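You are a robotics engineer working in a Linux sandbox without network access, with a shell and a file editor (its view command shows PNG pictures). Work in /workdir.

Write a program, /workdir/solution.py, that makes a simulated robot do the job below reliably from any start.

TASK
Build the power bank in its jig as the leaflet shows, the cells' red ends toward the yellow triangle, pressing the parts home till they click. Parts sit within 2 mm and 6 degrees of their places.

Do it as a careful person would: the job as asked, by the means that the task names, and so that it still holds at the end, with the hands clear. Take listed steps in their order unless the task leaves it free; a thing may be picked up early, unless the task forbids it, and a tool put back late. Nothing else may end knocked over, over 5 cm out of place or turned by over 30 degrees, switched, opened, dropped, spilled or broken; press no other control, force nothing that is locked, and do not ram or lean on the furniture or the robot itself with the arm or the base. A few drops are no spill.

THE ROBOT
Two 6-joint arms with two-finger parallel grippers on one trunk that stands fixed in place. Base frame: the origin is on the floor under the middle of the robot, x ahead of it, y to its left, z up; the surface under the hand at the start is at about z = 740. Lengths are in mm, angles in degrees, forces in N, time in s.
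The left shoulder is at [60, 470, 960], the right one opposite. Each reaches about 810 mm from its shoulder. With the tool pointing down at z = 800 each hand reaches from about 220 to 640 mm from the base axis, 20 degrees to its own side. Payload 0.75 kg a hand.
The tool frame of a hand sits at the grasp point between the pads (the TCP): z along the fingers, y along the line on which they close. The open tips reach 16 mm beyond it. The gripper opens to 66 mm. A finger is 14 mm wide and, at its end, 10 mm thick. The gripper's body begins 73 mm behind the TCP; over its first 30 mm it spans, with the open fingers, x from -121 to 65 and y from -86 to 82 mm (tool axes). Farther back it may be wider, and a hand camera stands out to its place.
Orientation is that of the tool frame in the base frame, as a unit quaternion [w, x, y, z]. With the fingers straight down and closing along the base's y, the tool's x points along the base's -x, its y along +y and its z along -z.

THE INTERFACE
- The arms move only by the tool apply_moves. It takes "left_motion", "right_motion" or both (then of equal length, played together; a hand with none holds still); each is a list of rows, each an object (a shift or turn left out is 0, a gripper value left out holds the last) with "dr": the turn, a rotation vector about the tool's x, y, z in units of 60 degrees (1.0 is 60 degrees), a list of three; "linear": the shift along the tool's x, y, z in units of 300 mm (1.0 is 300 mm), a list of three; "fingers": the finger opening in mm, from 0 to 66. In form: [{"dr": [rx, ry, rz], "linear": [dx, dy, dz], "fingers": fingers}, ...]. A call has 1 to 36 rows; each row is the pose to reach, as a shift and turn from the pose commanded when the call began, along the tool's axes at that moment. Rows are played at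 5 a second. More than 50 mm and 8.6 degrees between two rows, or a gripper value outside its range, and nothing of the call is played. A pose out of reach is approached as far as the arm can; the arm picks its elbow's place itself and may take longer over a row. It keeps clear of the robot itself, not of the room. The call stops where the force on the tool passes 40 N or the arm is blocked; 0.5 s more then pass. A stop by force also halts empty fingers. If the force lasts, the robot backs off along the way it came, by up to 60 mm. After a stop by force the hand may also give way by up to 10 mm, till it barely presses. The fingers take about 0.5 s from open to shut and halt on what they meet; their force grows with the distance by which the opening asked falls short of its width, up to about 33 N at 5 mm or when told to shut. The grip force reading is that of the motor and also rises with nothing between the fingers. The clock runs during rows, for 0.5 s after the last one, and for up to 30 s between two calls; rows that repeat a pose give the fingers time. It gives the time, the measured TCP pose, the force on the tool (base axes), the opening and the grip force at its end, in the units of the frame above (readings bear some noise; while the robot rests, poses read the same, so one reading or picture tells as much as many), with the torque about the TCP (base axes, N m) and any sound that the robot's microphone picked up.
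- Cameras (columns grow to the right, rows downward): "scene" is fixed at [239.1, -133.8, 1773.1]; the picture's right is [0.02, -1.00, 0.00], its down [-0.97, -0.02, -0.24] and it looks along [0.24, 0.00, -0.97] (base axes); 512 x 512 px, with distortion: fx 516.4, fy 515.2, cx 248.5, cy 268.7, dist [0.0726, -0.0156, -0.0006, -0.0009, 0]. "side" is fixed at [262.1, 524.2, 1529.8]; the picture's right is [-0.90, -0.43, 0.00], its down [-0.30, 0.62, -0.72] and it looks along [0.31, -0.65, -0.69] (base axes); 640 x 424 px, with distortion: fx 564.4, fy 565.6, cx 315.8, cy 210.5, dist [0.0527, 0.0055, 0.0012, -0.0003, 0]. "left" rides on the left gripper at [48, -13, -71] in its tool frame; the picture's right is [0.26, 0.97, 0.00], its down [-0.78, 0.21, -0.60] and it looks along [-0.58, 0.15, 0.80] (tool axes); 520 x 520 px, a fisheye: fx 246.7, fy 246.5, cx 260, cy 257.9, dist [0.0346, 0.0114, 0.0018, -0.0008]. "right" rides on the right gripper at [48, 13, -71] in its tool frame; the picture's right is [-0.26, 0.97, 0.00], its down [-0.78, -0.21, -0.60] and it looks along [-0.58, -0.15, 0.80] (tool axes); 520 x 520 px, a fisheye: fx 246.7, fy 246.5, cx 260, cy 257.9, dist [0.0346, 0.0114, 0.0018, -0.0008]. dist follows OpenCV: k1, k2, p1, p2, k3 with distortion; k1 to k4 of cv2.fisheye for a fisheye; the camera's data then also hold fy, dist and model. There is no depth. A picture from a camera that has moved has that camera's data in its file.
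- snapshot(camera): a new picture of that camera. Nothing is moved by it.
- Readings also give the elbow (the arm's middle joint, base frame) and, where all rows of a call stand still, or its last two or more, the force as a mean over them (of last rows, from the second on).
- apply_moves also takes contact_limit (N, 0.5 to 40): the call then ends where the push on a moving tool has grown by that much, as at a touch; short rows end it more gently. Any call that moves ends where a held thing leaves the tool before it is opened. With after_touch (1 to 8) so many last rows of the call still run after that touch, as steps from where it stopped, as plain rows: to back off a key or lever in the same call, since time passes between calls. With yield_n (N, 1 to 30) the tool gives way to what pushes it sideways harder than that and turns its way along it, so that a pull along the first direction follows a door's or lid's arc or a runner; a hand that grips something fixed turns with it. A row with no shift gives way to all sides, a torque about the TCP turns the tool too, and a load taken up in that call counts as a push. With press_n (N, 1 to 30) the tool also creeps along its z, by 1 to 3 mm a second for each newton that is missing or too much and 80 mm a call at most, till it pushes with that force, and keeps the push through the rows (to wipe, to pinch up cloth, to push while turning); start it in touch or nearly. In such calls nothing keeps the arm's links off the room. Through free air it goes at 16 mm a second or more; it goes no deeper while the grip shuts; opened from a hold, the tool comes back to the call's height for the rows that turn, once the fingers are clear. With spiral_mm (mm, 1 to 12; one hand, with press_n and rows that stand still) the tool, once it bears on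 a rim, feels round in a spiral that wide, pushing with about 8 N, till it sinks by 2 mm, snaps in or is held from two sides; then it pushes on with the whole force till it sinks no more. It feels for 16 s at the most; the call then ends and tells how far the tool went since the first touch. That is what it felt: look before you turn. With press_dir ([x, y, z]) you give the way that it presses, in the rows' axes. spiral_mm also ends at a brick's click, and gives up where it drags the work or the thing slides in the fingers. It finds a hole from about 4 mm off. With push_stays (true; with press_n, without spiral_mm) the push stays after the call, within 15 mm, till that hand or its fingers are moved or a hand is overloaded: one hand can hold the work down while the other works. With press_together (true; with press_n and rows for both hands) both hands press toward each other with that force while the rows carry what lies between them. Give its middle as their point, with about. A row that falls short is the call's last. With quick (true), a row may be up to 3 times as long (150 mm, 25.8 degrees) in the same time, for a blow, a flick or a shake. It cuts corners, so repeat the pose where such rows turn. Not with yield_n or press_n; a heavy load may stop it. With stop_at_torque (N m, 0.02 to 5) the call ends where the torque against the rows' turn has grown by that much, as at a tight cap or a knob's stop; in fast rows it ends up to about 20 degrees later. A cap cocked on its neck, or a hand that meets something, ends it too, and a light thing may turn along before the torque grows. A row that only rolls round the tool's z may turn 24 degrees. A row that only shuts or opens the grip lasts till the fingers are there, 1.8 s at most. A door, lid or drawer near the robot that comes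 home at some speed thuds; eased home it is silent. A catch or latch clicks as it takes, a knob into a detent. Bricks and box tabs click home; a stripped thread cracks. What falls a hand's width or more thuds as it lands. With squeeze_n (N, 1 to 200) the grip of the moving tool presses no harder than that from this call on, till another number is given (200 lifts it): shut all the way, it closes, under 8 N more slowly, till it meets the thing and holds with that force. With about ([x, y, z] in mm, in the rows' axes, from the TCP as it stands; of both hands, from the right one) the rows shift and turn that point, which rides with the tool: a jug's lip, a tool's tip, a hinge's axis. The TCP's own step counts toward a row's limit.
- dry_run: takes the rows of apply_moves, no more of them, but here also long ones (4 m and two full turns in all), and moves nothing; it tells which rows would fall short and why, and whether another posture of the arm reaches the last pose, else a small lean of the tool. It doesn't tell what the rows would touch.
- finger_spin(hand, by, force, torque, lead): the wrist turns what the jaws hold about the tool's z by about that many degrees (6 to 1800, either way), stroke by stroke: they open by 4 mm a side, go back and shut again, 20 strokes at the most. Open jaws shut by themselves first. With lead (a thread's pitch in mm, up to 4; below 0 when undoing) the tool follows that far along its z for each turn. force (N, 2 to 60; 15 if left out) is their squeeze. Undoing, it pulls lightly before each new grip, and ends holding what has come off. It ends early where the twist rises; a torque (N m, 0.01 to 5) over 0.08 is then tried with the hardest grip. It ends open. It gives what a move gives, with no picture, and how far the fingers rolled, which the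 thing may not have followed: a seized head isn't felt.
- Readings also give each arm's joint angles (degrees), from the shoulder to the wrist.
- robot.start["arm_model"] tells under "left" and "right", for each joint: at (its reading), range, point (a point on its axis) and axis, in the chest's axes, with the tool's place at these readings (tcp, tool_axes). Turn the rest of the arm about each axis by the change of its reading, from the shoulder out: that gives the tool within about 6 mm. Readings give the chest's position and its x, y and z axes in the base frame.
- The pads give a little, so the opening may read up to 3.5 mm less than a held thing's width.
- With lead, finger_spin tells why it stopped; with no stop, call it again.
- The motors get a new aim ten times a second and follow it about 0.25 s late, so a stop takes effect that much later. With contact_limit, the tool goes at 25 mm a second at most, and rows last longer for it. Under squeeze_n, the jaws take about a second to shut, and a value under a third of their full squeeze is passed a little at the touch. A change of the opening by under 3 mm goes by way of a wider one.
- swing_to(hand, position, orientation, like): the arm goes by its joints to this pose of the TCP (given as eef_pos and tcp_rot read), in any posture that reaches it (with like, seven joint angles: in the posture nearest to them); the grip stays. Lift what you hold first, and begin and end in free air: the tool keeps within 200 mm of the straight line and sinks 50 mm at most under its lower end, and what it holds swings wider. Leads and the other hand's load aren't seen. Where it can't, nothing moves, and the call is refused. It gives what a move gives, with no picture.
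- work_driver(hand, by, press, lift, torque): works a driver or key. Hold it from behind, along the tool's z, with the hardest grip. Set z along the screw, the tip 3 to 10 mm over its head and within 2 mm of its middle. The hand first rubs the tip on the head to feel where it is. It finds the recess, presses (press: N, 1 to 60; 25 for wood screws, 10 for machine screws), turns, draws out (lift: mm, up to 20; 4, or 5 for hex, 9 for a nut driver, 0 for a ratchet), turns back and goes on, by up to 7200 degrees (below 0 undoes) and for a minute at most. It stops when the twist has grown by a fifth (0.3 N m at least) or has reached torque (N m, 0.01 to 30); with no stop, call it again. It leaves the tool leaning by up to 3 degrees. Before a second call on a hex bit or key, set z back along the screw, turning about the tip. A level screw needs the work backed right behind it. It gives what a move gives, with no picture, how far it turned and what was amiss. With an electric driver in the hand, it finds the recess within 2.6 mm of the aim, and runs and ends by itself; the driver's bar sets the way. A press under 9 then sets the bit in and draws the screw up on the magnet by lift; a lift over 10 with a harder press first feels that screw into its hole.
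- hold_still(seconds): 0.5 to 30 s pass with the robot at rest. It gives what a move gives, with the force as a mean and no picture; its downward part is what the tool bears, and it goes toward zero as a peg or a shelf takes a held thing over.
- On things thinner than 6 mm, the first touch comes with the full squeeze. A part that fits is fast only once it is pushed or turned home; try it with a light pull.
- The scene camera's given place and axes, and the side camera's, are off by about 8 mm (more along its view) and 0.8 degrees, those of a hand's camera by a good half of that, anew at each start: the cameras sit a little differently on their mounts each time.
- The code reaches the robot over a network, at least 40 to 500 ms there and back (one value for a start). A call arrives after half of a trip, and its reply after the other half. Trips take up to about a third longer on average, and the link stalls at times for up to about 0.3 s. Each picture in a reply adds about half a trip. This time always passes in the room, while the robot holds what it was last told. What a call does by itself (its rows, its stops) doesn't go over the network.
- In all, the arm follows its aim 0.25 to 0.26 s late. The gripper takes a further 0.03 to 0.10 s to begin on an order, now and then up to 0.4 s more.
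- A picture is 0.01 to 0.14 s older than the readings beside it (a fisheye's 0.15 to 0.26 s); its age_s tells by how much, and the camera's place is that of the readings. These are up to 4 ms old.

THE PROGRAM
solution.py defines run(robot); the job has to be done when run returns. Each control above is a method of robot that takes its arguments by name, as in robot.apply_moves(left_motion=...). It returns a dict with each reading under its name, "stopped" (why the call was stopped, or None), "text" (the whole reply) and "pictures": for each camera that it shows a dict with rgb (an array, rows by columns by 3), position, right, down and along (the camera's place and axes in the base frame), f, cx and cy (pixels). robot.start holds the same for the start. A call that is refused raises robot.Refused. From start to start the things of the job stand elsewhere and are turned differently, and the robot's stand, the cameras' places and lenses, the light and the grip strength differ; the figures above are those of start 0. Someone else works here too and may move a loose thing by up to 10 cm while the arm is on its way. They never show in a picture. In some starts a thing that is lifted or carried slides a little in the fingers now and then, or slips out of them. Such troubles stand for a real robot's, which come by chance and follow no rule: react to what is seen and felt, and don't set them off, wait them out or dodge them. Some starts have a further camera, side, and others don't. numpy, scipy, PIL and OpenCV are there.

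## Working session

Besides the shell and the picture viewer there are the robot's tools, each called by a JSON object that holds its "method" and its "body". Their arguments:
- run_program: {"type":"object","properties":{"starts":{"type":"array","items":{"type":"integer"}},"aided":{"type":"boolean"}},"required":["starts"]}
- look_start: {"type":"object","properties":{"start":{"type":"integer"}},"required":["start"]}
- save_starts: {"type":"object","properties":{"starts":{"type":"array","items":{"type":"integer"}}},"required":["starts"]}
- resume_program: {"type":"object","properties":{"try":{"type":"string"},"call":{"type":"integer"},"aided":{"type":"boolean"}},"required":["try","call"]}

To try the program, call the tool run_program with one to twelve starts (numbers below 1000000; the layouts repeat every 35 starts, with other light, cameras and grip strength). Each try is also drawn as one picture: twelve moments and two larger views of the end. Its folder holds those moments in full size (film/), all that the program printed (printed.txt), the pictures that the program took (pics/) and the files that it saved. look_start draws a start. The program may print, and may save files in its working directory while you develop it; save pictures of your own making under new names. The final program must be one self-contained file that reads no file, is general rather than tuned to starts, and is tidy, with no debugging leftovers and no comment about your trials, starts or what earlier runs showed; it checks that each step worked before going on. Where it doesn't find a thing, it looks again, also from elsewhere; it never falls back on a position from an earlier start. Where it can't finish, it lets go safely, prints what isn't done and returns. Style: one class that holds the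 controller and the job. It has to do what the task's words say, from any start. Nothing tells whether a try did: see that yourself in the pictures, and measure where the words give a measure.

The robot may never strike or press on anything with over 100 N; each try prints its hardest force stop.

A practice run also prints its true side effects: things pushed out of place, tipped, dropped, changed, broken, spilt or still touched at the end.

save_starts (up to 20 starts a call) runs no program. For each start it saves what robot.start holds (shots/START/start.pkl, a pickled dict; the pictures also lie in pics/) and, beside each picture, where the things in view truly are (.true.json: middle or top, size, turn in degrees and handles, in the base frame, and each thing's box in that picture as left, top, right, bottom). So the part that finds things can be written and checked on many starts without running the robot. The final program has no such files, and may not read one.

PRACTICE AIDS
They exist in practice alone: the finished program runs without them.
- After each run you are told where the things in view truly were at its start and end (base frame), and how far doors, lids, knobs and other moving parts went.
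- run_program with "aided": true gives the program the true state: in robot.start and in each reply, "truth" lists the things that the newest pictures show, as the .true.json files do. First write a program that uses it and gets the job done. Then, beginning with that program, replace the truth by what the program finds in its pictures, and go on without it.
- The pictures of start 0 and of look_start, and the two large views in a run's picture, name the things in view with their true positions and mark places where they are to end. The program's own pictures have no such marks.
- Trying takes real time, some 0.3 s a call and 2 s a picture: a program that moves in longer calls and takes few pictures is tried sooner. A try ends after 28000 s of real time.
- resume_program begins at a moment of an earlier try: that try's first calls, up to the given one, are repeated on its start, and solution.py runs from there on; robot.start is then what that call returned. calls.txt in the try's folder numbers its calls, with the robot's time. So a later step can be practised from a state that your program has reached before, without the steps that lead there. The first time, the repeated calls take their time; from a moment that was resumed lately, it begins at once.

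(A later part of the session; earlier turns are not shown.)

```bash
cd /workdir; cat src/g_search.py src/h_control.py
```

```text
# --------------------------------------------------------------------- search

def level_grid(pose, length, width, grain):
    """Points that cover a rectangle around a pose, row by row along its x."""
    x, y = np.meshgrid(np.arange(-length / 2, length / 2, grain), np.arange(-width / 2, width / 2, grain), indexing="ij")
    return apply(pose, np.stack([x, y, 0 * x], -1))


def rendered(bodies, origin, grid):
    """The colours that bodies show from an origin toward a grid of points, and which body shows them."""
    _, colours, owners = cast(bodies, origin, unit(grid - origin).reshape(-1, 3))
    return colours.reshape(grid.shape).astype(np.float32), owners.reshape(grid.shape[:2])


def spot_fixture(view, bodies):
    """The pose on the table in which bodies given about the origin best match a picture, and how well."""
    length, width, _ = 2 * bodies[0].model.high + 32
    patch = level_grid(np.eye(4), length, width, 4)
    pattern = rendered(bodies + [body(DESK, shift(-700, 0, -TABLE))], 1e4 * UP, patch)[0] @ OPPONENT.T
    tones, best = cv2.GaussianBlur(view.tones, None, 0.8), (0.0, None)
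    for yaw in range(0, 360, 4):
        grid = level_grid(shift(450, 0, TABLE + 10) @ turn(z=yaw), 860, 860, 4)
        scores = cv2.matchTemplate(sample(tones, project(view, grid)), pattern, cv2.TM_CCOEFF_NORMED)
        cell = np.unravel_index(scores.argmax(), scores.shape)
        if scores[cell] > best[0]:
            best = scores[cell], shift(*grid[cell][:2], TABLE) @ turn(z=yaw) @ shift(*-patch[0, 0])
    return best


def unhidden(view):
    """The mask of a picture's pixels that are not taken up by the fingers."""
    mask = view.usable.copy()
    for finger in view.fingers:
        for corners in finger.model.solids:
            between = (corners[:, None] + corners).reshape(-1, 3) / 2
            cv2.fillConvexPoly(mask, cv2.convexHull(project(view, apply(finger.pose, between)).astype(np.int32)), 0)
    return cv2.erode(mask, np.ones((9, 9), np.uint8))


def rough_fit(view, bodies):
    """The motion that lays the colours of bodies, and of the table around them, on a picture."""
    origin, mask = view.pose[:3, 3], unhidden(view).astype(np.float32)
    grid = np.vstack([level_grid(thing.pose, *(2 * thing.model.high[:2] + 50), 6).reshape(-1, 3) for thing in bodies[:2]])
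    rays = unit(grid - origin)
    depth, colours, _ = cast(bodies, origin, rays)
    points, expected = origin + depth[:, None] * rays, colours @ OPPONENT.T
    weights = (100 / depth) ** 2
    handle = shift(*np.average(points, 0, weights))
    tones = cv2.GaussianBlur(view.tones, None, 1.5)

    def likeness(step):
        pixels = project(view, apply(handle @ twist(step) @ inverse(handle), points))[None]
        share = weights * sample(mask, pixels)[0] + 1e-9
        first, second = (values - np.average(values, 0, share) for values in (sample(tones, pixels)[0], expected))
        return share @ (first * second).sum(1) / np.sqrt(share @ (first ** 2).sum(1) * (share @ (second ** 2).sum(1)) + 1e-9)

    step = max((np.array([x, y, 0, 0, 0, 0.0]) for x, y in product(range(-36, 37, 12), repeat=2)), key=likeness)
    best = likeness(step)
    for size in (6, 6, 6, 3, 3, 3, 3, 1.5, 1.5, 1.5, 1.5, 0.7, 0.7, 0.7):
        for change in np.vstack([np.eye(6), -np.eye(6)]) * size * spread(1, 1, 1, 0.4, 0.4, 0.4):
            score = likeness(step + change)
            if score > best:
                step, best = step + change, score
    return handle @ twist(step) @ inverse(handle)


def plan_view(view, scenery, grid):
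    """A picture laid on a level grid, in the models' light, beside what the known things would show there."""
    def showing(*models):
        return np.isin(owners, [index for index, thing in enumerate(scenery) if any(thing.model is m for m in models)])

    expected, owners = rendered(scenery, view.pose[:3, 3], grid)
    pixels = project(view, grid)
    seen = sample(view.rgb, pixels).astype(np.float32)
    visible = (sample(unhidden(view), pixels, cv2.INTER_NEAREST) > 0) & (owners >= 0)
    ratio, tray = seen / np.maximum(expected, 1), visible & showing(TRAY)
    wood = visible & showing(DESK) & (seen[..., 0] > 1.2 * seen[..., 2]) & (seen[..., 0] > seen[..., 1])
    gain = np.median(ratio[wood if wood.sum() > 500 else visible], 0) if visible.any() else np.ones(3, np.float32)
    if tray.sum() > 500:
        expected[tray] *= np.median(ratio[tray], 0) / gain
    barred = showing(*[thing.model for thing in scenery if thing.barred])
    return Record(seen=seen / gain, expected=expected, visible=visible & ~barred, ground=showing(DESK, TRAY), grid=grid,
                  origin=view.pose[:3, 3])


def evidence(plan, colour):
    """How far each point of a plan view has changed toward a colour, from 0 to 1."""
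    change, toward = (plan.seen - plan.expected) @ OPPONENT.T, (np.float32(colour) - plan.expected) @ OPPONENT.T
    size = np.maximum(np.linalg.norm(toward, axis=-1), 30)
    share = (change * toward).sum(-1) / size ** 2
    aside = np.linalg.norm(change - share[..., None] * toward, axis=-1) / size
    return np.clip(np.minimum(share, 1.1) - 0.8 * aside, 0, 1) * plan.visible


def regions(mask, closing, area):
    """The convex outlines of the large regions of a mask."""
    mask = cv2.morphologyEx(mask.astype(np.uint8), cv2.MORPH_OPEN, np.ones((3, 3), np.uint8))
    mask = cv2.morphologyEx(mask, cv2.MORPH_CLOSE, np.ones((closing, closing), np.uint8))
    contours = cv2.findContours(mask, cv2.RETR_EXTERNAL, cv2.CHAIN_APPROX_SIMPLE)[0]
    return [cv2.convexHull(contour) for contour in contours if cv2.contourArea(contour) > area]


def prism(corners, bottom, top):
    return np.array([(x, y, z) for x, y in corners for z in (bottom, top)])


def obstacles_in(plan):
    """The board of another job with its load, and the leaflets, which lean back from their front edges."""
    def corners_of(contour):
        return plan.grid[tuple(cv2.approxPolyDP(contour, 2, True)[:, 0, ::-1].T)][:, :2]

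    found, board = [], np.zeros(plan.ground.shape, np.uint8)
    bare = cv2.erode(plan.ground.astype(np.uint8), np.ones((7, 7), np.uint8)) > 0
    blue = regions((evidence(plan, BLUE) > 0.6) & (plan.seen[..., 2] > 1.15 * plan.seen[..., 0]) & bare, 9, 1200)
    if blue:
        rim = cv2.convexHull(np.vstack(blue))
        found.append(body(shape((BLUE, prism(corners_of(rim), TABLE, TABLE + 5))), np.eye(4)))
        for load in regions(cv2.erode(cv2.fillConvexPoly(board, rim, 1), np.ones((23, 23), np.uint8)), 1, 100):
            found.append(body(shape((GREY, prism(corners_of(load), TABLE, TABLE + 25))), np.eye(4), True))
    for contour in regions((evidence(plan, PAPER) > 0.4) & (board == 0) & bare, 5, 1200):
        corners = corners_of(contour)
        sides = np.roll(corners, -1, 0) - corners
        backs = unit(np.stack([-sides[:, 1], sides[:, 0]], 1))
        backs *= np.sign(((corners.mean(0) - corners) * backs).sum(1))[:, None]
        front = (np.linalg.norm(sides, axis=1) * backs[:, 0] ** 3).argmax()
        edge = np.array([corners[front], corners[front] + sides[front]])
        solid = np.vstack([prism(edge, TABLE, TABLE + 2), prism(edge + 175 * backs[front], TABLE, TABLE + 245)])
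        found.append(body(shape((PAPER, solid)), np.eye(4), True))
    return found


def candidates(plan, sort, count):
    """The likeliest places of a kind of part in a plan view, each turned along its longest side."""
    grain = np.linalg.norm(plan.grid[1, 0] - plan.grid[0, 0])
    signs = evidence(plan, sort.colour) * (0.5 + 0.5 * cv2.erode(plan.ground.astype(np.float32), np.ones((3, 3))))
    length, width = np.sort(sort.model.high[:2] - sort.model.low[:2])[::-1] / grain
    reach = int(length / 2 + 9 / grain)
    x, y = np.indices((2 * reach + 1,) * 2) - reach
    scores = []
    for yaw in np.arange(0, 180, 10) * DEG:
        along, across = np.abs(x * np.cos(yaw) + y * np.sin(yaw)), np.abs(y * np.cos(yaw) - x * np.sin(yaw))
        beyond = np.maximum(along - length / 2, across - width / 2) * grain
        inside, around = beyond < 0, (beyond > 2) & (beyond < 8)
        scores.append(cv2.filter2D(signs, -1, inside / inside.sum() - 0.6 * around / around.sum()))
    yaws = 10 * np.argmax(scores, 0) - 90 * (sort.model.high[1] > sort.model.high[0])
    scores, found = np.max(scores, 0), []
    for _ in range(count):
        cell = np.unravel_index(scores.argmax(), scores.shape)
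        if scores[cell] > 0.1:
            found.append(Record(pose=shift(*plan.grid[cell]) @ turn(z=yaws[cell]), score=scores[cell]))
        scores[np.linalg.norm(plan.grid - plan.grid[cell], axis=-1) < max(length * grain * 0.6, 14)] = 0
    return found


def placings(plan, sort, margin):
    """The poses on a plan view's level in which a kind of part best explains its colours.

    They are sought up to margin cells from the middle of the view.
    """
    seen, ground = plan.seen @ OPPONENT.T, plan.expected @ OPPONENT.T
    unexplained = np.minimum(((seen - ground) ** 2).sum(-1), ((np.float32(sort.colour) @ OPPONENT.T - ground) ** 2).sum(-1))
    visible = plan.visible.astype(np.float32)
    layers = np.dstack([seen, unexplained - (seen ** 2).sum(-1)]).astype(np.float32) * visible[..., None]
    patch, middle, found = plan.grid[margin:-margin, margin:-margin], plan.grid.mean((0, 1)), []
    for stance in sort.stances:
        scores, poses = [], []
        for yaw in range(0, 360, 10):
            pose = standing(sort.model, shift(*middle) @ turn(z=yaw) @ stance, middle[2])
            colours, owners = rendered([body(sort.model, pose)], plan.origin, patch)
            tones = colours @ OPPONENT.T
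            match = (cv2.matchTemplate(layers, np.dstack([2 * tones, owners >= 0]).astype(np.float32), cv2.TM_CCORR)
                     - cv2.matchTemplate(visible, (tones ** 2).sum(-1), cv2.TM_CCORR))
            cell = np.unravel_index(match.argmax(), match.shape)
            scores.append(match[cell])
            poses.append(shift(*(plan.grid[cell] - patch[0, 0])) @ pose)
        before, after = np.roll(scores, 1), np.roll(scores, -1)
        peaks = np.flatnonzero((scores >= before) & (scores >= after))
        for index in sorted(peaks, key=lambda peak: -scores[peak])[:2]:
            yaw = 5 * (after - before)[index] / max(2 * scores[index] - (before + after)[index], 1e-6)
            found.append((scores[index], spun(poses[index], yaw)))
    best = max(score for score, _ in found)
    return [pose for score, pose in found if score >= best - 0.6 * abs(best)]


# ------------------------------------------------------------ controller and job

CALIBRATION_SPREAD = np.r_[1.5, 2, 2, 2.5, 2.5, 2.5, 1, 1, 1, 4, 4, 4, 0.6, 0.6, 0.6]
CRUISE = 835.0
DETOUR_COST = 4.0
GOOD_MATCH, POOR_MATCH = 0.65, 0.45

# Where each arm takes the pictures that calibrate it: offsets from the jig or the parts board, and a yaw.
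LEFT_STOPS = ((0, -20, 170, 0), (-60, 0, 90, -90), (0, 20, 80, -170), (-80, -60, 130, 70), (40, 0, 80, 0), (-50, 0, 70, -30))
RIGHT_STOPS = ((-40, -40, 190, 0), (-100, -100, 100, 90), (80, -120, 100, 170), (-100, 60, 130, -70), (60, -60, 90, 0),
               (-120, -120, 80, 30))


def cheapest_route(taking, leaving):
    """The cost and the steps of the cheapest way from place 0 to place 1.

    The arguments hold a cost for each place and each way to hold. A step tells whether
    the part is left or taken, at which place, and in which way.
    """
    rest = np.where(np.arange(len(taking)) == 1, 0, np.inf)
    for _ in range(4):
        onward = (leaving + rest[:, None]).min(0) + DETOUR_COST
        rest = (taking + onward).min(1)
        rest[1] = 0
    steps, place = [], 0
    while place != 1 and np.isfinite(rest[place]):
        way = (taking[place] + onward).argmin()
        goal = (leaving[:, way] + rest).argmin()
        steps, place = steps + [(0, place, way), (1, goal, way)], goal
    return rest[0], steps


class Mishap(Exception):
    """A step did not go as planned."""


class PowerBankBuilder:
    """Drives the two arms and does the job."""

    def __init__(self, robot):
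        self.robot = robot
        self.left, self.right = self.arms = [self.new_arm("left", 1, 0), self.new_arm("right", -1, 15)]
        self.jig = Record(name="jig", model=JIG, pose=None, slots=slice(30, 33))
        self.tray = Record(name="parts board", model=TRAY, pose=None, slots=slice(33, 36))
        self.state = np.zeros(36)
        self.covariance = np.diag(np.r_[CALIBRATION_SPREAD, CALIBRATION_SPREAD, 20, 20, 3, 20, 20, 3] ** 2)
        self.parts = [Record(name=name, kind=KINDS[name], model=KINDS[name].model, seat=shift(*place), pose=None,
                             last_seen=None, done=False, in_hand=None, grip=None) for name, *place in STEPS]
        self.obstacles, self.calibrated, self.clicks = [], False, 0
        self.note(robot.start)

    def new_arm(self, name, side, first_slot):
        start = self.robot.start
        shoulder = np.round(np.add(start["arm_model"][name]["point"][1], start["chest position"]))
        return Record(name=name, side=side, shoulder=shoulder, slots=slice(first_slot, first_slot + 15),
                      command=read_pose(start, name), joints=None, gap=66.0, force=None, held=None, parked=False,
                      lead=np.zeros(6), bias=np.zeros(6))

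    # ------------------------------------------------------------------ motion

    def note(self, reply):
        """Takes over the readings of a reply."""
        self.clicks += "snap" in str(reply.get("heard"))
        for arm in self.arms:
            if arm.name + "_eef_pos" in reply:
                arm.joints = joint_angles(arm.shoulder, read_pose(reply, arm.name))
                arm.gap, arm.force = reply[arm.name + "_finger_gap"], np.array(reply[arm.name + "_force"])
        return reply

    def hand(self, arm, joints=None, state=None):
        """Where the tool truly is."""
        joints = arm.joints if joints is None else joints
        calibration = (self.state if state is None else state)[arm.slots]
        return tool_pose(arm.shoulder, joints + joint_errors(calibration, joints))

    def holder(self, part):
        return next((arm for arm in self.arms if arm.held is part), None)

    def solve(self, arm, pose):
        """The motor angles that truly bring the tool to a pose."""
        links = joint_angles(arm.shoulder, pose)
        calibration = self.state[arm.slots]
        return links - joint_errors(calibration, links - joint_errors(calibration, links))

    def reaches(self, arm, pose):
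        return within_reach(self.solve(arm, pose))

    def aim(self, arm, joints):
        """The command under which the motors come to rest at these angles."""
        return joints + droop(joints) + FRICTION * arm.lead + arm.bias

    def synchronise(self, arm):
        """Gives the arm an absolute command, from which the relative ones are reckoned."""
        arm.lead, arm.bias = np.zeros(6), np.zeros(6)
        arm.command = tool_pose(arm.shoulder, self.aim(arm, arm.joints))
        try:
            self.note(self.robot.swing_to(hand=arm.name, position=arm.command[:3, 3].tolist(),
                                          orientation=quaternion(arm.command)))
        except self.robot.Refused:
            pass

    def play(self, arm, aims, gap=None, **options):
        """Commands the motors through a list of joint angles."""
        path = [arm.command]
        for aim in aims:
            last = path[-1]
            step = untwist(inverse(last) @ tool_pose(arm.shoulder, aim))
            count = int(max(np.linalg.norm(step[:3]) / 46, np.linalg.norm(step[3:]) / DEG / 8)) + 1
            path += [last @ twist(step * (index + 1) / count) for index in range(count)]
        for begin in range(1, len(path), 20):
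            poses = path[begin:begin + 20]
            steps = [untwist(inverse(arm.command) @ pose) for pose in poses]
            rows = [dict(linear=(step[:3] / 300).tolist(), dr=(step[3:] / DEG / 60).tolist()) for step in steps]
            if gap is not None:
                rows = [dict(row, fingers=float(gap)) for row in rows]
            reply = self.note(self.robot.apply_moves(**{arm.name + "_motion": rows}, **options))
            arm.command = poses[-1]
            if reply["stopped"]:
                arm.command = read_pose(reply, arm.name)
                raise Mishap(f"the {arm.name} arm was stopped: {reply['stopped']}")

    def glide(self, arm, path, gap=None, free=True, holds=1):
        """Follows joint angles, leading each motor by its friction; in free air it learns what is missing."""
        aims, last = [], arm.joints
        for joints in path:
            arm.lead = np.clip(arm.lead + (joints - last) / 0.005, -1, 1)
            aims.append(self.aim(arm, joints))
            last = joints
        self.play(arm, aims + aims[-1:] * holds, gap)
        if free:
            arm.bias = arm.bias + 0.45 * np.clip(last - arm.joints, -3, 3)
            if np.abs(arm.bias).max() > 1.8:
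                self.synchronise(arm)

    def line(self, arm, start, goal, stride):
        """Joint angles along which the tool goes straight, while its roll joint turns evenly."""
        first, last = self.hand(arm, start), self.hand(arm, goal)
        lean = np.arccos(np.clip(first[:3, 2] @ last[:3, 2], -1, 1)) / DEG
        swing = np.abs(goal - start)[[0, 3, 5]].sum() + lean
        count = int(np.ceil(max(np.linalg.norm((last - first)[:3, 3]) / stride, swing / 6.5, 1)))
        path = []
        for share in np.arange(1, count + 1) / count:
            pose = self.hand(arm, start + share * (goal - start))
            pose[:3, 3] = (first + share * (last - first))[:3, 3]
            joints = self.solve(arm, pose)
            path.append(joints if joints[2] > min(start[2], goal[2]) - 3 else start + share * (goal - start))
        return path

    def move(self, arm, *poses, stride=35.0, gap=None, free=True):
        path, start = [], arm.joints
        for pose in poses:
            path += self.line(arm, start, self.solve(arm, pose), stride)
            start = path[-1]
        self.glide(arm, path, gap, free, holds=2)

    def swing_in(self, arm, pose, point, rise=5.0, free=True):
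        """Comes down on a pose slowly, rocking about a point of the tool so that no joint sticks."""
        pivot = shift(*apply(pose, point)) @ turn(z=self.solve(arm, pose)[0])
        start = self.solve(arm, shift(z=rise) @ pivot @ turn(x=1.1, y=-1.1) @ inverse(pivot) @ pose)
        path = self.line(arm, arm.joints, start, 3.0) + self.line(arm, start, self.solve(arm, pose), rise / 7.5)
        self.glide(arm, path, free=free, holds=3)

    def miss(self, arm, pose, point):
        """How far a point of the tool is from where a pose has it."""
        return apply(self.hand(arm), point) - apply(pose, point)

    def settle(self, arm, pose, point, tolerance, tries=6):
        """Swings in until a point of the tool is in its place."""
        for _ in range(tries):
            if np.linalg.norm(self.miss(arm, pose, point) * (1, 1, 0.6)) < tolerance:
                return True
            self.swing_in(arm, pose, point)
            tolerance *= 1.1
        return False

    def above(self, arm, pose):
        """A pose at cruising height over another, drawn in toward the shoulder as far as needed."""
        inward = unit((arm.shoulder - pose[:3, 3]) * (1, 1, 0))
        for step in range(0, 120, 10):
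            raised = shift(*(step * inward + UP * max(CRUISE - pose[2, 3], 0))) @ pose
            if self.reaches(arm, raised):
                break
        return raised

    def way_out(self, arm, pose):
        """The poses that lead up from a pose, and back from the leaflets to where the hand can turn."""
        raised = self.above(arm, pose)
        limit = min([thing.model.low[0] - 100 for thing in self.obstacles if thing.model.high[2] > CRUISE], default=np.inf)
        drawn = shift(min(limit - raised[0, 3], 0)) @ raised
        return [raised, drawn] if raised[0, 3] > limit + 5 and self.reaches(arm, drawn) else [raised]

    def travel(self, arm, pose, gap=None):
        """Goes up, across and down to a pose."""
        here = self.hand(arm)
        if np.hypot(*(pose - here)[:2, 3]) < 15 and np.linalg.norm(untwist(inverse(here) @ pose)[3:]) < 10 * DEG:
            self.move(arm, pose, stride=12, gap=gap)
        else:
            self.move(arm, *self.way_out(arm, here), *self.way_out(arm, pose)[::-1], pose, stride=30, gap=gap)

    def park(self, arm):
        if not arm.parked:
            self.travel(arm, shift(300, arm.side * 600, 900) @ DOWN)
            arm.parked = True

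    def take_turn(self, arm):
        """Gets the other arm out of the way."""
        self.park(self.right if arm is self.left else self.left)
        arm.parked = False

    def set_gap(self, arm, gap, **options):
        self.play(arm, [joint_angles(arm.shoulder, arm.command)] * 3, gap, **options)

    def push(self, arm, pose, point, force):
        """Bears down with a point of the tool, which is kept over the place that a pose gives it."""
        joints = self.solve(arm, shift(z=self.miss(arm, pose, point)[2]) @ pose)
        heights = np.array([apply(self.hand(arm, joints + step), point)[2] for step in np.eye(7, 6) * 0.01])
        wind = (heights[6] - heights[:6]) * force / (0.01 * DEG) / STIFFNESS
        arm.lead = np.clip(wind / 0.1, -1, 1)
        start, goal = joint_angles(arm.shoulder, arm.command), self.aim(arm, joints) + wind
        self.play(arm, [start + (goal - start) * share for share in (0.3, 0.6, 0.8, 1, 1, 1)])

    def relax(self, arm):
        arm.lead = np.zeros(6)
        self.play(arm, [self.aim(arm, arm.joints)])
```

```bash
cd /workdir; cat src/i_sight.py
```

```text
    # ------------------------------------------------------------------- sight

    def scenery(self, *without):
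        """The bodies of all things whose place is known."""
        things = [thing for thing in [self.jig, self.tray] + self.parts
                  if thing.pose is not None and not any(thing is other for other in without)]
        fixed = [body(CRADLES, self.tray.pose), body(DESK, np.eye(4))]
        return [body(thing.model, thing.pose) for thing in things] + self.obstacles + fixed

    def aim_view(self, view):
        """Gives a hand camera's picture the pose that the calibration has for it."""
        arm = view.arm
        tool = self.hand(arm, view.joints)
        view.pose = tool @ camera_mount(arm.side, self.state[arm.slots])
        view.fingers = finger_bodies(tool, view.gap)
        if arm.held:
            arm.held.pose = tool @ arm.held.in_hand

    def snapshot(self, arm):
        view = view_of(self.note(self.robot.snapshot(camera=arm.name))["pictures"][arm.name])
        rows, columns = np.indices(view.usable.shape)
        view.usable[(np.hypot(columns - view.centre[0], rows - view.centre[1]) > 285) | (rows > 450)] = 0
        view.arm, view.joints, view.gap = arm, arm.joints, arm.gap
        self.aim_view(view)
        return view

    def landmark_pose(self, landmark, state):
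        x, y, yaw = state[landmark.slots]
        return shift(x, y, TABLE) @ turn(z=yaw)

    def learn(self, view, found, predict, floor):
        """Kalman update by a fit; predict gives the fitted thing in the camera's frame for a state."""
        handle = inverse(view.pose) @ found.handle @ twist(found.step)
        seen = inverse(view.pose) @ found.motion @ view.pose @ predict(self.state)
        damping = np.linalg.inv(np.eye(6) + found.information * floor ** 2)
        information, pull = damping @ found.information, damping @ found.pull
        prior, state = np.linalg.inv(self.covariance), self.state.copy()

        def offset(values):
            return untwist(inverse(handle) @ predict(values) @ inverse(seen) @ handle)

        for _ in range(2):
            now = offset(state)
            slopes = np.array([offset(state + step) - now for step in np.eye(len(state)) * 0.01]).T / 0.01
            covariance = np.linalg.inv(prior + slopes.T @ information @ slopes)
            state = state + covariance @ (slopes.T @ (pull - information @ now) - prior @ (state - self.state))
        self.state, self.covariance = state, (covariance + covariance.T) / 2
        self.place_landmarks()

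    def place_landmarks(self):
        """Puts the jig and the parts board where the calibration has them; the parts go along."""
        for landmark in (self.jig, self.tray):
            pose = self.landmark_pose(landmark, self.state)
            for part in self.parts:
                if part.pose is not None and part.done == (landmark is self.jig):
                    part.pose = pose @ inverse(landmark.pose) @ part.pose
            landmark.pose = pose

    def calibrate_mount(self, arm, views):
        """Finds where the camera sits from the fingers, which stay sharp in the mean of several pictures."""
        def mount(state):
            return camera_mount(arm.side, state[arm.slots])

        view = Record(**vars(views[0]))
        view.tones, view.pose, view.fingers = np.mean([v.tones for v in views], 0), mount(self.state), []
        fingers = finger_bodies(np.eye(4), np.mean([v.gap for v in views]))
        trials = [fit([view], fingers[:2], fingers[2:] + [body(BACKDROP, np.eye(4))], shift(z=TIP),
                      spread(5, 5, 5, 0.5, 0.5, 0.5), 12, (8, 5, 3, 2), np.r_[depth * view.pose[:3, 2], 0, 0, 0])
                  for depth in (0, -5, 5, -10, 10)]
        found = max(trials, key=lambda trial: trial.score)
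        if found.score > 0.8:
            self.learn(view, found, lambda state: inverse(mount(state)), spread(0.12, 0.12, 0.2, 0.4, 0.4, 0.3))
        return found.score > 0.8

    def register(self, arm, view, landmark, guess=np.eye(4)):
        """Fits the jig or the parts board in a picture and refines the calibration by it."""
        group = [body(landmark.model, guess @ landmark.pose)]
        others = [body(thing.model, guess @ thing.pose) for thing in self.scenery(landmark)]
        edges = outline(view, group, others)
        if edges.weight.sum() < 50:
            return False
        handle = shift(*np.average(edges.points, 0, np.linalg.norm(edges.points - view.pose[:3, 3], axis=1) ** -2))
        found = fit([view], group, others, handle, spread(3, 3, 3, 1, 1, 1), 0, (6, 4, 3, 2), rigid=True)
        if found.score < 0.6:
            return False

        def predict(state):
            camera = self.hand(arm, view.joints, state) @ camera_mount(arm.side, state[arm.slots])
            return inverse(camera) @ self.landmark_pose(landmark, state)

        found.motion = found.motion @ guess
        self.learn(view, found, predict, spread(0.4, 0.4, 0.5, 0.2, 0.2, 0.15))
        self.aim_view(view)
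        return True

    def look(self, arm):
        """A picture of a hand's camera, calibrated by the jig and the parts board in it."""
        self.place_landmarks()
        view = self.snapshot(arm)
        for landmark in (self.jig, self.tray):
            self.register(arm, view, landmark)
        return view

    def viewpoint(self, arm, point, yaw, offset=(0, 0, 0)):
        """A tool pose that has a point at an offset, turned by yaw and leaning no more than the reach asks."""
        outward = turn(z=np.arctan2(*(point - arm.shoulder)[1::-1]) / DEG)
        for lean in range(0, 45, 5):
            pose = shift(*point) @ outward @ turn(y=-lean) @ inverse(outward) @ turn(z=yaw) @ DOWN
            pose = pose @ inverse(shift(*offset))
            if np.isfinite(self.strain(arm, pose)):
                return pose
        return None

    def overview(self, camera="scene"):
        """A picture of a fixed camera with both arms out of the way."""
        if camera not in self.robot.start["pictures"]:
            raise Mishap(f"there is no {camera} camera")
        for arm in self.arms:
            self.park(arm)
        view = view_of(self.robot.snapshot(camera=camera)["pictures"][camera])
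        if self.calibrated:
            self.align(view)
        return view

    def find_fixtures(self, view):
        """Finds the jig and the parts board, up to the error in the camera's place, which both share."""
        stocked = [body(KINDS[name].model, stand_of(name)) for name in STANDS]
        for landmark, extras in ((self.tray, stocked), (self.jig, [])):
            score, pose = spot_fixture(view, [body(landmark.model, np.eye(4))] + extras)
            if score < 0.55:
                raise Mishap(f"the {landmark.name} is not to be seen")
            others = [body(thing.model, pose @ thing.pose) for thing in extras] + [body(DESK, np.eye(4))]
            pose = fit([view], [body(landmark.model, pose)], others, pose, spread(5, 5, 0.1, 0.1, 0.1, 3), 0,
                       (4, 3, 2), rigid=True).motion @ pose
            self.state[landmark.slots] = *pose[:2, 3], heading(pose)
            landmark.pose = self.landmark_pose(landmark, self.state)
        x, y = (self.jig.pose - self.tray.pose)[:2, 3] * DEG
        shared = np.array([[1, 0, -y], [0, 1, x], [0, 0, 1], [1, 0, 0], [0, 1, 0], [0, 0, 1]]) * (15, 15, 1.5)
        self.covariance[30:, 30:] = shared @ shared.T + np.diag([2, 2, 0.7] * 2) ** 2
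        for part in self.parts:
            if part.name in STANDS:
                part.pose = self.tray.pose @ stand_of(part.name)

    def calibrate(self, arm, views, landmarks):
        """Calibrates an arm by its pictures; tells in how many of them the first landmark was found."""
        for first in (1, 0):
            self.calibrate_mount(arm, views[first::2])
        found = 0
        for view in views:
            for landmark in landmarks:
                self.aim_view(view)
                guess = rough_fit(view, self.scenery()) if found < 4 else np.eye(4)
                found += self.register(arm, view, landmark, guess) and landmark is landmarks[0]
        return found

    def survey(self, arm, landmarks, stops):
        """Calibrates an arm from several stops, each an offset from the first landmark and a yaw."""
        self.take_turn(arm)
        for turned in (0, 25):
            views = []
            for *offset, yaw in stops:
                pose = self.viewpoint(arm, landmarks[0].pose[:3, 3] + offset, yaw - np.sign(yaw + 1) * turned)
                if pose is not None:
                    self.travel(arm, pose, (66, 24)[len(views) % 2])
                    views.append(self.snapshot(arm))
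            if len(views) > 1 and self.calibrate(arm, views, landmarks) > 2:
                return
        raise Mishap(f"the {arm.name} camera does not find the {landmarks[0].name}")

    def align(self, view):
        """Corrects the pose of a fixed camera by the jig and the parts board."""
        group = [body(landmark.model, landmark.pose) for landmark in (self.jig, self.tray)]
        found = fit([view], group, self.scenery(self.jig, self.tray), view.pose, spread(8, 8, 12, 1, 1, 1.5), 40,
                    (4, 3, 2), rigid=True)
        view.pose = inverse(found.motion) @ view.pose
        return found.score

    def map_obstacles(self, view):
        self.obstacles = []
        grid = level_grid(shift(self.tray.pose[0, 3] + 130, self.tray.pose[1, 3], TABLE + 2), 580, 1100, 2)
        self.obstacles = obstacles_in(plan_view(view, self.scenery(), grid))

    def prepare(self):
        """Finds the jig and the parts board, calibrates both arms and maps what stands around."""
        for arm in self.arms:
            self.synchronise(arm)
        view = self.overview()
        try:
            self.find_fixtures(view)
        except Mishap:
            view = self.overview("side")
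            self.find_fixtures(view)
        self.map_obstacles(view)
        self.survey(self.left, (self.jig, self.tray), LEFT_STOPS)
        self.survey(self.right, (self.tray, self.jig), RIGHT_STOPS)
        self.calibrated = True
        self.map_obstacles(self.overview())

    # ----------------------------------------------------------- finding parts

    def lookouts(self, place):
        """Two arms with tool poses from which to see a place from different sides, best across its x axis."""
        point, options = place[:3, 3], []
        relief = [np.maximum(heights, TABLE + 24) for heights in relief_of(self.scenery())]
        for arm, yaw in product(self.arms, range(0, 360, 30)):
            pose = self.viewpoint(arm, point, yaw, (-15, 0, 45))
            if pose is not None:
                rise = max(finger_overlap(relief, pose, 66)[2] + 12, hand_overlap(relief, pose) + 5, 0)
                pose = shift(z=rise) @ pose
                sight = unit((pose @ camera_mount(arm.side, self.state[arm.slots]))[:3, 3] - point)
                cost = 0.15 * self.strain(arm, pose) + rise / 20 + 0.3 * arm.parked + abs(self.solve(arm, pose)[5] - arm.joints[5]) / 1000
                options.append(Record(arm=arm, pose=pose, sight=sight, cost=cost))
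        options = [option for option in options if np.isfinite(option.cost)]

        def cost_of(pair):
            first, second = pair
            between = first.sight - second.sight
            return (1.1 * first.cost + second.cost + 2 * (first.arm is not second.arm)
                    - 3 * abs(between @ place[:3, 0]) - 3 * np.linalg.norm(between))

        return min(product(options, options), key=cost_of, default=())

    def locate(self, part, views, place):
        """The best fit of a part near a place, whichever way it lies there; its last pose is favoured."""
        model, others = part.model, self.scenery(part)
        relief, size = relief_of(others), np.linalg.norm(model.high - model.low)
        level, grain = height_at(relief[0], place[:3, 3]), max(0.8, size / 70)
        grid = level_grid(shift(*place[:2, 3], min(level, TABLE + 45)), size + 75, size + 75, grain)
        plan = plan_view(views[0], others, grid)
        guesses = [(3, pose) for pose in (part.last_seen, self.seat_of(part))
                   if pose is not None and np.hypot(*(pose - place)[:2, 3]) < 25]
        for pose in placings(plan, part.kind, int(25 / grain)):
            sight = pose[:3, 3] - plan.origin
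            rise = min(height_at(relief[0], pose[:3, 3]), TABLE + 45) - grid[0, 0, 2]
            pose = shift(*(sight * rise / sight[2])) @ pose
            tilted, bonus = leaning(model, pose, relief), -4 * (pose[2, 2] < -0.5)
            guesses += [(bonus, pose)] + [(bonus, tilted)] * int(np.abs(apply(tilted - pose, model.corners)).max() > 2)
        best = Record(merit=-np.inf, score=0.0, pose=None)
        for bonus, pose in guesses:
            found = fit(views, [body(model, pose)], others, shift(*pose[:3, 3]), spread(3, 3, 1.5, 3, 3, 5), 4, (7, 4, 3, 2))
            merit = (found.score - 0.3) * found.count + bonus
            if found.count and merit > best.merit:
                best = Record(merit=merit, score=found.score, pose=found.motion @ pose)
        return best

    def inspect(self, part, place):
        """Looks at a place from two sides and fits a part there."""
        views = []
        for lookout in self.lookouts(place):
            self.take_turn(lookout.arm)
            self.travel(lookout.arm, lookout.pose, 66)
            views.append(self.look(lookout.arm))
        for view in views:
            self.aim_view(view)
        return self.locate(part, views, place) if views else Record(merit=-np.inf, score=0.0, pose=None)

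    def places_for(self, part, view):
        """The places in a picture where a part may lie."""
        grid = level_grid(shift(self.tray.pose[0, 3] + 110, self.tray.pose[1, 3] + 50, TABLE + 11), 600, 760, 1.5)
        return [spot.pose for spot in candidates(plan_view(view, self.scenery(part), grid), part.kind, 3)]

    def searched_places(self, part, view):
        """Where to look for a part: where it was, then where the scene camera and the hands see something like it."""
        if part.last_seen is not None:
            yield part.last_seen
        if view is not None:
            yield from self.places_for(part, view)
        yield from self.places_for(part, self.overview())
        for arm, landmark in ((self.right, self.tray), (self.left, self.jig)):
            for ahead in (-60, 100):
                pose = self.viewpoint(arm, landmark.pose[:3, 3] + (ahead, 0, 200), 0)
                if pose is not None:
                    self.take_turn(arm)
                    self.travel(arm, pose, 66)
                    yield from self.places_for(part, self.look(arm))[:2]

    def find(self, part, view=None):
        part.pose, best, tried = None, Record(merit=-np.inf, score=0.0, pose=None), []
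        for place in self.searched_places(part, view):
            if all(np.hypot(*(place - other)[:2, 3]) > 12 for other in tried):
                tried.append(place)
                best = max(best, self.inspect(part, place), key=lambda found: found.score)
            if best.score > (GOOD_MATCH if len(tried) < 3 else POOR_MATCH):
                break
        if best.score < POOR_MATCH:
            raise Mishap(f"the {part.name} is not to be found")
        part.pose = part.last_seen = best.pose

    def still_there(self, part, view):
        plan = plan_view(view, self.scenery(part), level_grid(shift(*part.pose[:3, 3]), 260, 260, 1.5))
        return any(np.hypot(*(spot.pose - part.pose)[:2, 3]) < 8 for spot in candidates(plan, part.kind, 6))

    def take_stock(self):
        """Looks over the table and finds the loose parts that have not been seen yet or have moved, large ones first."""
        view = self.overview()
        for part in sorted(self.parts, key=lambda part: -np.prod(part.model.high - part.model.low)):
            if not part.done and (part.pose is None or part.last_seen is None or not self.still_there(part, view)):
                self.lose(part)
                self.find(part, view)

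    def lose(self, part):
        """Forgets where a part is, except as the first place to look."""
        if part.pose is not None:
            part.pose, part.last_seen = None, part.pose
```

```bash
cd /workdir; cat src/j_plan.py src/k_job.py
```

```text
    # ---------------------------------------------------------------- planning

    def strain(self, arm, tools):
        """What tool poses cost for their lean; endless where the arm cannot work."""
        shape_, tools = tools.shape[:-2], tools.reshape(-1, 4, 4)
        lean = np.arccos(np.clip(-tools[:, 2, 2], -1, 1)) / DEG
        chosen = np.flatnonzero((lean < 52) & ((tools[:, 2] @ HAND_ENDS.T).min(1) > TABLE + 4))
        farther = tools[chosen]
        farther[:, :2, 3] += 7 * unit(farther[:, :2, 3] - arm.shoulder[:2])
        joints = self.solve(arm, farther)
        usable = within_reach(joints) & self.reaches(arm, shift(z=40) @ tools[chosen])
        costs = np.full(len(tools), np.inf)
        costs[chosen[usable]] = ((lean[chosen] / 12) ** 2 + np.maximum(np.abs(joints[:, 5]) - 140, 0) / 10)[usable]
        return costs.reshape(shape_)

    def hold(self, arm, grip, poses, strains, relief, seating):
        """The cheapest way to have a part in a grip: which of its twin poses, the opening and the height."""
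        best = Record(cost=np.inf)
        for index in np.argsort(strains):
            if strains[index] >= best.cost:
                break
            tool = poses[index] @ grip.pose
            bulk, shut = hand_overlap(relief, tool), finger_overlap(relief, tool, grip.width)
            for play, cost in ((2.5, 0),) if seating else ((16, 0), (9, 0.7), (4, 2.5)):
                gap = min(grip.width + play, 66)
                depths = np.maximum(finger_overlap(relief, tool, gap), shut)
                if seating:
                    rise = max(depths[0] + 0.3, bulk, 0)
                    cost += strains[index] + 0.4 * rise if rise < 15 else np.inf
                else:
                    rise = 0
                    cost += strains[index] + np.clip(depths + 0.3, 0, 1) @ (12, 3, 1) if bulk < 0 else np.inf
                    cost += np.inf if depths[0] > 1.5 else 0
                if cost < best.cost:
                    best = Record(cost=cost, arm=arm, grip=grip, pose=poses[index], gap=gap, rise=rise, seating=seating)
        return best

    def free_spots(self, part, relief, stances):
        """Poses in which a part can be set down on level ground between the arms."""
        heights, model = relief[2][::4, ::4], part.model
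        x, y = CORNER[:, None, None] + 4 * GRAIN * np.indices(heights.shape)
        room = sum(cv2.distanceTransform((np.abs(heights - level) < 0.3).astype(np.uint8), cv2.DIST_L2, 5)
                   for level in (TABLE, TABLE + 5)) * 4 * GRAIN
        room = np.minimum(room, x - self.tray.pose[0, 3] + TRAY.high[0])
        beyond = np.max([np.hypot(x - arm.shoulder[0], y - arm.shoulder[1]) for arm in self.arms], 0) - 575
        cost = np.where(room > 7, (np.maximum(beyond, 0) / 40) ** 2 + np.maximum(25 - room, 0) / 6, np.inf)
        foot, spots = skin(model.corners, 2.5), []
        for index in range(14):
            cell = np.unravel_index(cost.argmin(), cost.shape)
            cost[np.hypot(x - x[cell], y - y[cell]) < (16 if index < 8 else 70)] = np.inf
            for stance, yaw in product(stances, range(0, 360, 30)):
                pose = standing(model, shift(x[cell], y[cell]) @ turn(z=yaw) @ stance, heights[cell])
                points = apply(pose, foot)
                if height_at(relief[2], points).max() - 0.3 < heights[cell] < height_at(relief[0], points).min() + 0.3:
                    spots.append(pose)
        return spots

    def route(self, part, spots, relief):
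        """The cost and the first two holds of the cheapest way to a part's seat, by way of any of some spots.

        The costs of taking the part at each place, and of leaving it there, begin as bounds
        and are worked out only where the cheapest route leads.
        """
        sort, holder = part.kind, self.holder(part)
        grips_ = sort.grips + [part.grip] * bool(holder)
        ways, places = list(product(self.arms, grips_)), [part.pose, self.seat_of(part)] + spots
        tilts = (0, 9, -9) if len(sort.stances) > 2 else (0,)
        twins, upright = np.vstack([sort.twins @ turn(y=tilt) for tilt in tilts]), len(sort.twins)
        tools = twins @ np.array([grip.pose for grip in grips_])[:, None]
        strains = np.array([np.vstack([self.strain(arm, place @ tools) for arm in self.arms]) for place in places])
        strains[1] *= 2
        strains[..., upright:] += 6
        strains[:2, :, upright:] = np.inf
        shares = np.array([grip.cost / 2 for _, grip in ways])
        costs = np.array([strains[..., :upright].min(2), strains.min(2)]) + shares
        costs[0, 1] = costs[1, 0] = np.inf
        holds = {}
        if holder:
            way = (1 + (holder is self.right)) * len(grips_) - 1
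            costs[0, 0], holds[0, 0, way] = np.where(np.arange(len(ways)) == way, 0, np.inf), None
        for _ in range(1500):
            total, steps = cheapest_route(*costs)
            fresh = [step for step in steps if step not in holds]
            if not fresh:
                return Record(cost=total, holds=[holds[step] for step in steps[:2]],
                              least=costs[0, 0].min() + costs[1, 1].min() + DETOUR_COST)
            for leaving, place, way in fresh:
                count = len(twins) if leaving else upright
                hold = self.hold(*ways[way], places[place] @ twins, strains[place, way, :count], relief, place == 1)
                hold.place = places[place]
                holds[leaving, place, way], costs[leaving, place, way] = hold, hold.cost + shares[way]
        return Record(cost=np.inf, holds=[], least=np.inf)

    def plan(self, part):
        """The holds at both ends of a part's next move: to its seat, or to a spot from which it is seated better."""
        relief = relief_of(self.scenery(part))
        best = self.route(part, [], relief)
        if not best.cost < best.least + DETOUR_COST:
            stances = part.kind.stances if part.pose[2, 2] < 0.7 and len(part.kind.stances) > 2 else part.kind.stances[:1]
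            best = min(best, self.route(part, self.free_spots(part, relief, stances), relief), key=lambda route: route.cost)
        return best.holds

    def turning_hold(self, part):
        """A hold askew across a part that cannot be taken as it lies; closing the fingers turns it."""
        model, relief, best = part.model, relief_of(self.scenery(part)), Record(cost=np.inf)
        length = int(np.argmax(model.high - model.low))
        along = shift(*part.pose[:3, 3]) @ turn(z=np.arctan2(part.pose[1, length], part.pose[0, length]) / DEG)
        extent = np.ptp(apply(inverse(along) @ part.pose, model.corners), axis=0)
        for skew, place in product((25, -25, 40, -40, 55, -55), (0, 0.25, -0.25)):
            width = extent[1] / np.cos(skew * DEG) + 14 * np.tan(abs(skew) * DEG)
            if width > 61:
                continue
            for grip in grips(width, skew, (place * extent[0], 0, 0), min(extent[2] / 3.6, 5), corner=1):
                grip.pose = inverse(part.pose) @ along @ grip.pose
                for arm in self.arms:
                    hold = self.hold(arm, grip, part.pose[None], self.strain(arm, part.pose @ grip.pose[None]), relief, False)
                    hold.cost += abs(skew) / 20 + 8 * abs(place)
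                    best = min(best, hold, key=lambda option: option.cost)
        if np.isinf(best.cost):
            raise Mishap(f"the {part.name} lies where the hands cannot take it")
        return best

    def effort(self, part, pose, relief):
        """The least cost of taking a part in a pose."""
        poses, least = pose @ part.kind.twins, np.inf
        for arm, grip in product(self.arms, part.kind.grips):
            if grip.cost < least:
                hold = self.hold(arm, grip, poses, self.strain(arm, poses @ grip.pose), relief, False)
                least = min(least, grip.cost + hold.cost)
        return least

    def choose_among_equals(self, part):
        """Lets a step use that one of the loose parts of its kind which is easiest to take."""
        equals = [other for other in self.parts if other.kind is part.kind and not other.done and other.pose is not None]
        if len(equals) > 1:
            other = min(equals, key=lambda one: self.effort(one, one.pose, relief_of(self.scenery(one))))
            part.pose, other.pose, part.last_seen, other.last_seen = other.pose, part.pose, other.last_seen, part.last_seen

    def fingertip(self, ways, pose, relief):
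        """Of some ways to touch a part in a pose with shut fingers, the best one and the arm for it."""
        tools = pose @ [way.pose for way in ways]
        clutter = np.array([np.clip(finger_overlap(relief, tool, 0) + 0.3, 0, 1) @ (60, 12, 2)
                            + 1000 * (hand_overlap(relief, tool) > 0) for tool in tools])
        costs = np.array([self.strain(arm, tools) + clutter + 2 * arm.parked
                          + np.abs(self.solve(arm, tools)[:, 5] - arm.joints[5]) / 200 for arm in self.arms])
        side, index = np.unravel_index(costs.argmin(), costs.shape)
        return Record(cost=costs.min(), arm=self.arms[side], pose=tools[index], touch=ways[index].touch)

    # ---------------------------------------------------------------- handling

    def refit(self, part, views, sigma, search=0.0):
        """Corrects a part's pose by pictures; tells how well it matches them."""
        found = fit(views, [body(part.model, part.pose)], self.scenery(part), shift(*part.pose[:3, 3]), sigma, search,
                    (8, 5, 3, 2) if search else (5, 3, 2))
        if found.score > POOR_MATCH:
            part.pose = found.motion @ part.pose
        return found.score

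    def track(self, part, views, sigma, search=0.0):
        """Makes sure that a loose part lies about where it is thought to."""
        part.last_seen = part.pose
        for view in views:
            self.aim_view(view)
        score = self.refit(part, views, sigma, search)
        if score < GOOD_MATCH:
            found = self.locate(part, views, part.pose)
            if found.score > max(score + 0.08, POOR_MATCH):
                part.pose = found.pose
            elif score < POOR_MATCH:
                self.lose(part)
                raise Mishap(f"the {part.name} is not where it was")

    def refit_held(self, arm, view):
        """Corrects the place of a part in the fingers; tells whether it has slid far from its grip."""
        part, tool = arm.held, self.hand(arm)
        group, others, handle = [body(part.model, part.pose)], self.scenery(part), tool @ shift(*part.grip.touch)
        best = fit([view], group, others, handle, spread(1.2, 0.3, 1.0, 0.7, 2.5, 1.0), 0, (5, 3, 2))
        if best.score < GOOD_MATCH:
            starts = np.vstack([np.diag(spread(4, 0, 3, 0, 10, 0))[[0, 2, 4]] * sign for sign in (1, -1, 2, -2)])
            trials = [fit([view], group, others, handle, spread(6, 0.4, 4, 1.5, 15, 3), 0, (7, 4, 3, 2), start) for start in starts]
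            other = max(trials, key=lambda trial: (trial.score - 0.3) * trial.count)
            best = other if other.score > best.score + 0.12 else best
        if best.score > POOR_MATCH:
            part.pose = best.motion @ part.pose
            part.in_hand = inverse(tool) @ part.pose
        slide = untwist(shift(*-part.grip.touch) @ part.in_hand @ part.grip.pose @ shift(*part.grip.touch))
        slid = np.linalg.norm(slide[:3]) > 3 or np.linalg.norm(slide[3:]) > 7 * DEG
        if slid:
            part.grip = Record(**dict(vars(part.grip), pose=inverse(part.in_hand)))
        return slid

    def seat_of(self, part):
        """Where a part belongs."""
        shell = self.parts[0]
        if part is shell or not shell.done:
            return self.jig.pose @ shift(z=BED) @ part.seat
        return shell.pose @ inverse(shell.seat) @ part.seat

    def refit_assembly(self, view, point):
        """Corrects the pose of the jig, as seen near a point, and that of what is built so far in it."""
        built = [part for part in self.parts if part.done]
        for things, sigma in (([self.jig] + built, spread(1, 1, 1, 0.3, 0.3, 0.3)), (built, spread(0.2, 0.2, 0.01, 0.01, 0.01, 0.1))):
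            if things:
                found = fit([view], [body(thing.model, thing.pose) for thing in things], self.scenery(*things), shift(*point),
                            sigma, 0, (4, 3, 2), rigid=things is not built)
                for thing in things:
                    thing.pose = found.motion @ thing.pose if found.score > POOR_MATCH else thing.pose

    def close_on(self, part, hold):
        """Brings the fingers around a part and shuts them; does nothing more if the part has moved."""
        arm, grip = hold.arm, hold.grip
        twin, planned, views = inverse(part.pose) @ hold.pose, part.pose, []
        self.take_turn(arm)
        for height, gap, sigma, search in ((40, max(hold.gap, 50), spread(4, 4, 1, 2, 2, 5), 6),
                                           (14, hold.gap, spread(1.5, 1.5, 0.7, 1, 1, 2), 0)):
            self.travel(arm, shift(z=height) @ part.pose @ twin @ grip.pose, gap)
            views.append(self.look(arm))
            self.track(part, views, sigma, search)
            if max(apart(part.kind, part.pose, planned)) > 7:
                return False
            twin = min(part.kind.twins @ twin, key=lambda turned: np.abs((part.pose @ turned - hold.pose)[:3, :3]).sum())
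        part.pose = part.pose @ twin
        self.settle(arm, part.pose @ grip.pose, grip.touch, 0.7)
        self.set_gap(arm, 0, squeeze_n=15)
        return True

    def pick(self, part, hold):
        """Takes a part and lifts it; tells whether it is held as planned."""
        arm, grip = hold.arm, hold.grip
        if not self.close_on(part, hold):
            return False
        if abs(arm.gap - grip.width + 0.8) > 2.5:
            self.set_gap(arm, hold.gap)
            self.lose(part)
            raise Mishap(f"the fingers missed the {part.name}")
        contact = shift(*grip.touch)
        slip = untwist(inverse(self.hand(arm) @ contact) @ part.pose @ grip.pose @ contact) * (1, 0, 1, 0, 1, 0)
        arm.held, part.grip = part, grip
        part.in_hand = contact @ twist(slip) @ inverse(grip.pose @ contact)
        self.move(arm, shift(z=25) @ self.hand(arm), stride=6)
        return not self.refit_held(arm, self.look(arm))

    def release(self, arm, gap):
        """Opens the fingers a little, draws them up and opens them wide."""
        if arm.held:
            arm.held.pose, arm.held = self.hand(arm) @ arm.held.in_hand, None
        self.set_gap(arm, gap)
        self.move(arm, shift(z=28) @ self.hand(arm), stride=5)
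        self.set_gap(arm, 60)

    def set_down(self, part, hold):
        arm, tilted = hold.arm, abs(part.pose[2, 2] - hold.place[2, 2]) > 0.5
        self.travel(arm, shift(z=14) @ hold.pose @ inverse(part.in_hand))
        if self.refit_held(arm, self.look(arm)):
            return
        goal = hold.pose @ inverse(part.in_hand)
        self.move(arm, shift(z=5) @ goal, stride=2)
        self.move(arm, shift(z=-1.2) @ goal, stride=1, free=False)
        self.release(arm, hold.gap)
        part.pose = shift(*(part.pose - hold.pose)[:2, 3]) @ hold.place
        self.track(part, [self.look(arm)], spread(3, 3, 0.5, 1, 1, 5), 5)
        if tilted:
            self.lose(part)

    def insert(self, part, hold):
        arm, touch = hold.arm, hold.grip.touch
        twin = inverse(self.seat_of(part)) @ hold.pose
        foot = apply(self.seat_of(part), skin(part.model.corners, 2))
        entry = max(overlap(relief_of(self.scenery(part))[1:2], foot)[0] + 1.5, hold.rise)

        def goal(height):
            return shift(z=height) @ self.seat_of(part) @ twin @ inverse(part.in_hand)

        for height in (entry + 14, entry + 3):
            self.travel(arm, goal(height))
            view = self.look(arm)
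            if self.refit_held(arm, view):
                return
            self.refit_assembly(view, self.seat_of(part)[:3, 3])
        self.settle(arm, goal(entry), touch, 0.45)
        self.move(arm, goal(hold.rise - 0.5), stride=0.8, free=False)
        self.release(arm, hold.gap)
        view = self.look(arm)
        self.refit_assembly(view, self.seat_of(part)[:3, 3])
        part.pose = shift(z=part.kind.rest) @ self.seat_of(part)
        self.track(part, [view], spread(1, 1, 1.5, 3, 3, 2))

    def roll_free(self, part):
        """Rolls a cell away from what it lies against, under the fingertips; tells whether there was a way."""
        relief, options = relief_of(self.scenery(part)), []
        for side in (1, -1):
            ways = [way for x in (0, 10, -10) for way in grips(0, 90, (x, -5 * side, 9), 0, pitches=(0,))]
            rolled = part.pose @ shift(y=10 * side)
            if overlap(relief[:1], apply(rolled, skin(box(-30, 30, -4, 4, -8, 0), 2)))[0] < 1:
                touch = self.fingertip(ways, part.pose, relief)
                options.append((touch.cost + self.effort(part, rolled, relief), touch, 20 * side * part.pose[:3, 1]))
        cost, touch, stroke = min(options, key=lambda option: option[0], default=(np.inf, None, None))
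        if cost > 100:
            return False
        self.reach_down(touch, -2)
        self.move(touch.arm, shift(*stroke) @ shift(z=-2) @ touch.pose, stride=1.5, free=False)
        self.release(touch.arm, 0)
        self.lose(part)
        return True

    def carry(self, part):
        """Makes the next move with a part: to its seat, to a better spot, or only so that it can be taken."""
        holds = self.plan(part)
        if not holds and self.holder(part):
            self.put_aside(self.holder(part))
        elif not holds:
            if part.model is not CELL or not self.roll_free(part):
                hold = self.turning_hold(part)
                if self.close_on(part, hold):
                    self.release(hold.arm, hold.gap)
                    self.lose(part)
        elif self.holder(part) or self.pick(part, holds[0]):
            (self.insert if holds[1].seating else self.set_down)(part, holds[1])

    def put_aside(self, arm):
        """Lowers a held part onto free ground, turned as it is, and lets it go."""
        part = arm.held
        relief = relief_of(self.scenery(part))
        for spot in self.free_spots(part, relief, FLAT[:1]):
            pose = standing(part.model, shift(*(spot - part.pose)[:2, 3]) @ part.pose, height_at(relief[0], spot[:3, 3]))
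            tool = pose @ inverse(part.in_hand)
            tool = shift(z=max(finger_overlap(relief, tool, arm.gap)[1], hand_overlap(relief, tool), 0)) @ tool
            if self.reaches(arm, tool):
                self.travel(arm, shift(z=10) @ tool)
                self.move(arm, tool, stride=2, free=False)
                break
        self.release(arm, min(arm.gap + 8, 66))
        self.lose(part)

    def reach_down(self, touch, height):
        """Brings shut fingers straight down to a height over the pose of a touch."""
        self.take_turn(touch.arm)
        self.travel(touch.arm, shift(z=height + 15) @ touch.pose, 0)
        self.settle(touch.arm, shift(z=height + 5) @ touch.pose, touch.touch, 0.8)
        self.move(touch.arm, shift(z=height) @ touch.pose, stride=1, free=False)

    def press(self, part):
        """Presses on a part that lies in its seat, harder and harder, till it clicks."""
        ways = [way for yaw in (0, 45, 90, 135) for way in grips(0, yaw, part.kind.press, 0, corner=1)]
        seat, clicks = self.seat_of(part), self.clicks
        touch = self.fingertip(ways, seat, relief_of(self.scenery(part)))
        if np.isinf(touch.cost):
            raise Mishap(f"the {part.name} cannot be pressed")
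        self.reach_down(touch, np.clip((part.pose - seat)[2, 3], part.kind.rest, 12) - 1)
        for force in (4, 8, 12, 16, 20, 24, 28, 32):
            if self.clicks > clicks or self.miss(touch.arm, touch.pose, touch.touch)[2] < -8:
                break
            self.push(touch.arm, touch.pose, touch.touch, force)
        self.move(touch.arm, shift(z=28) @ touch.pose, stride=5)
```

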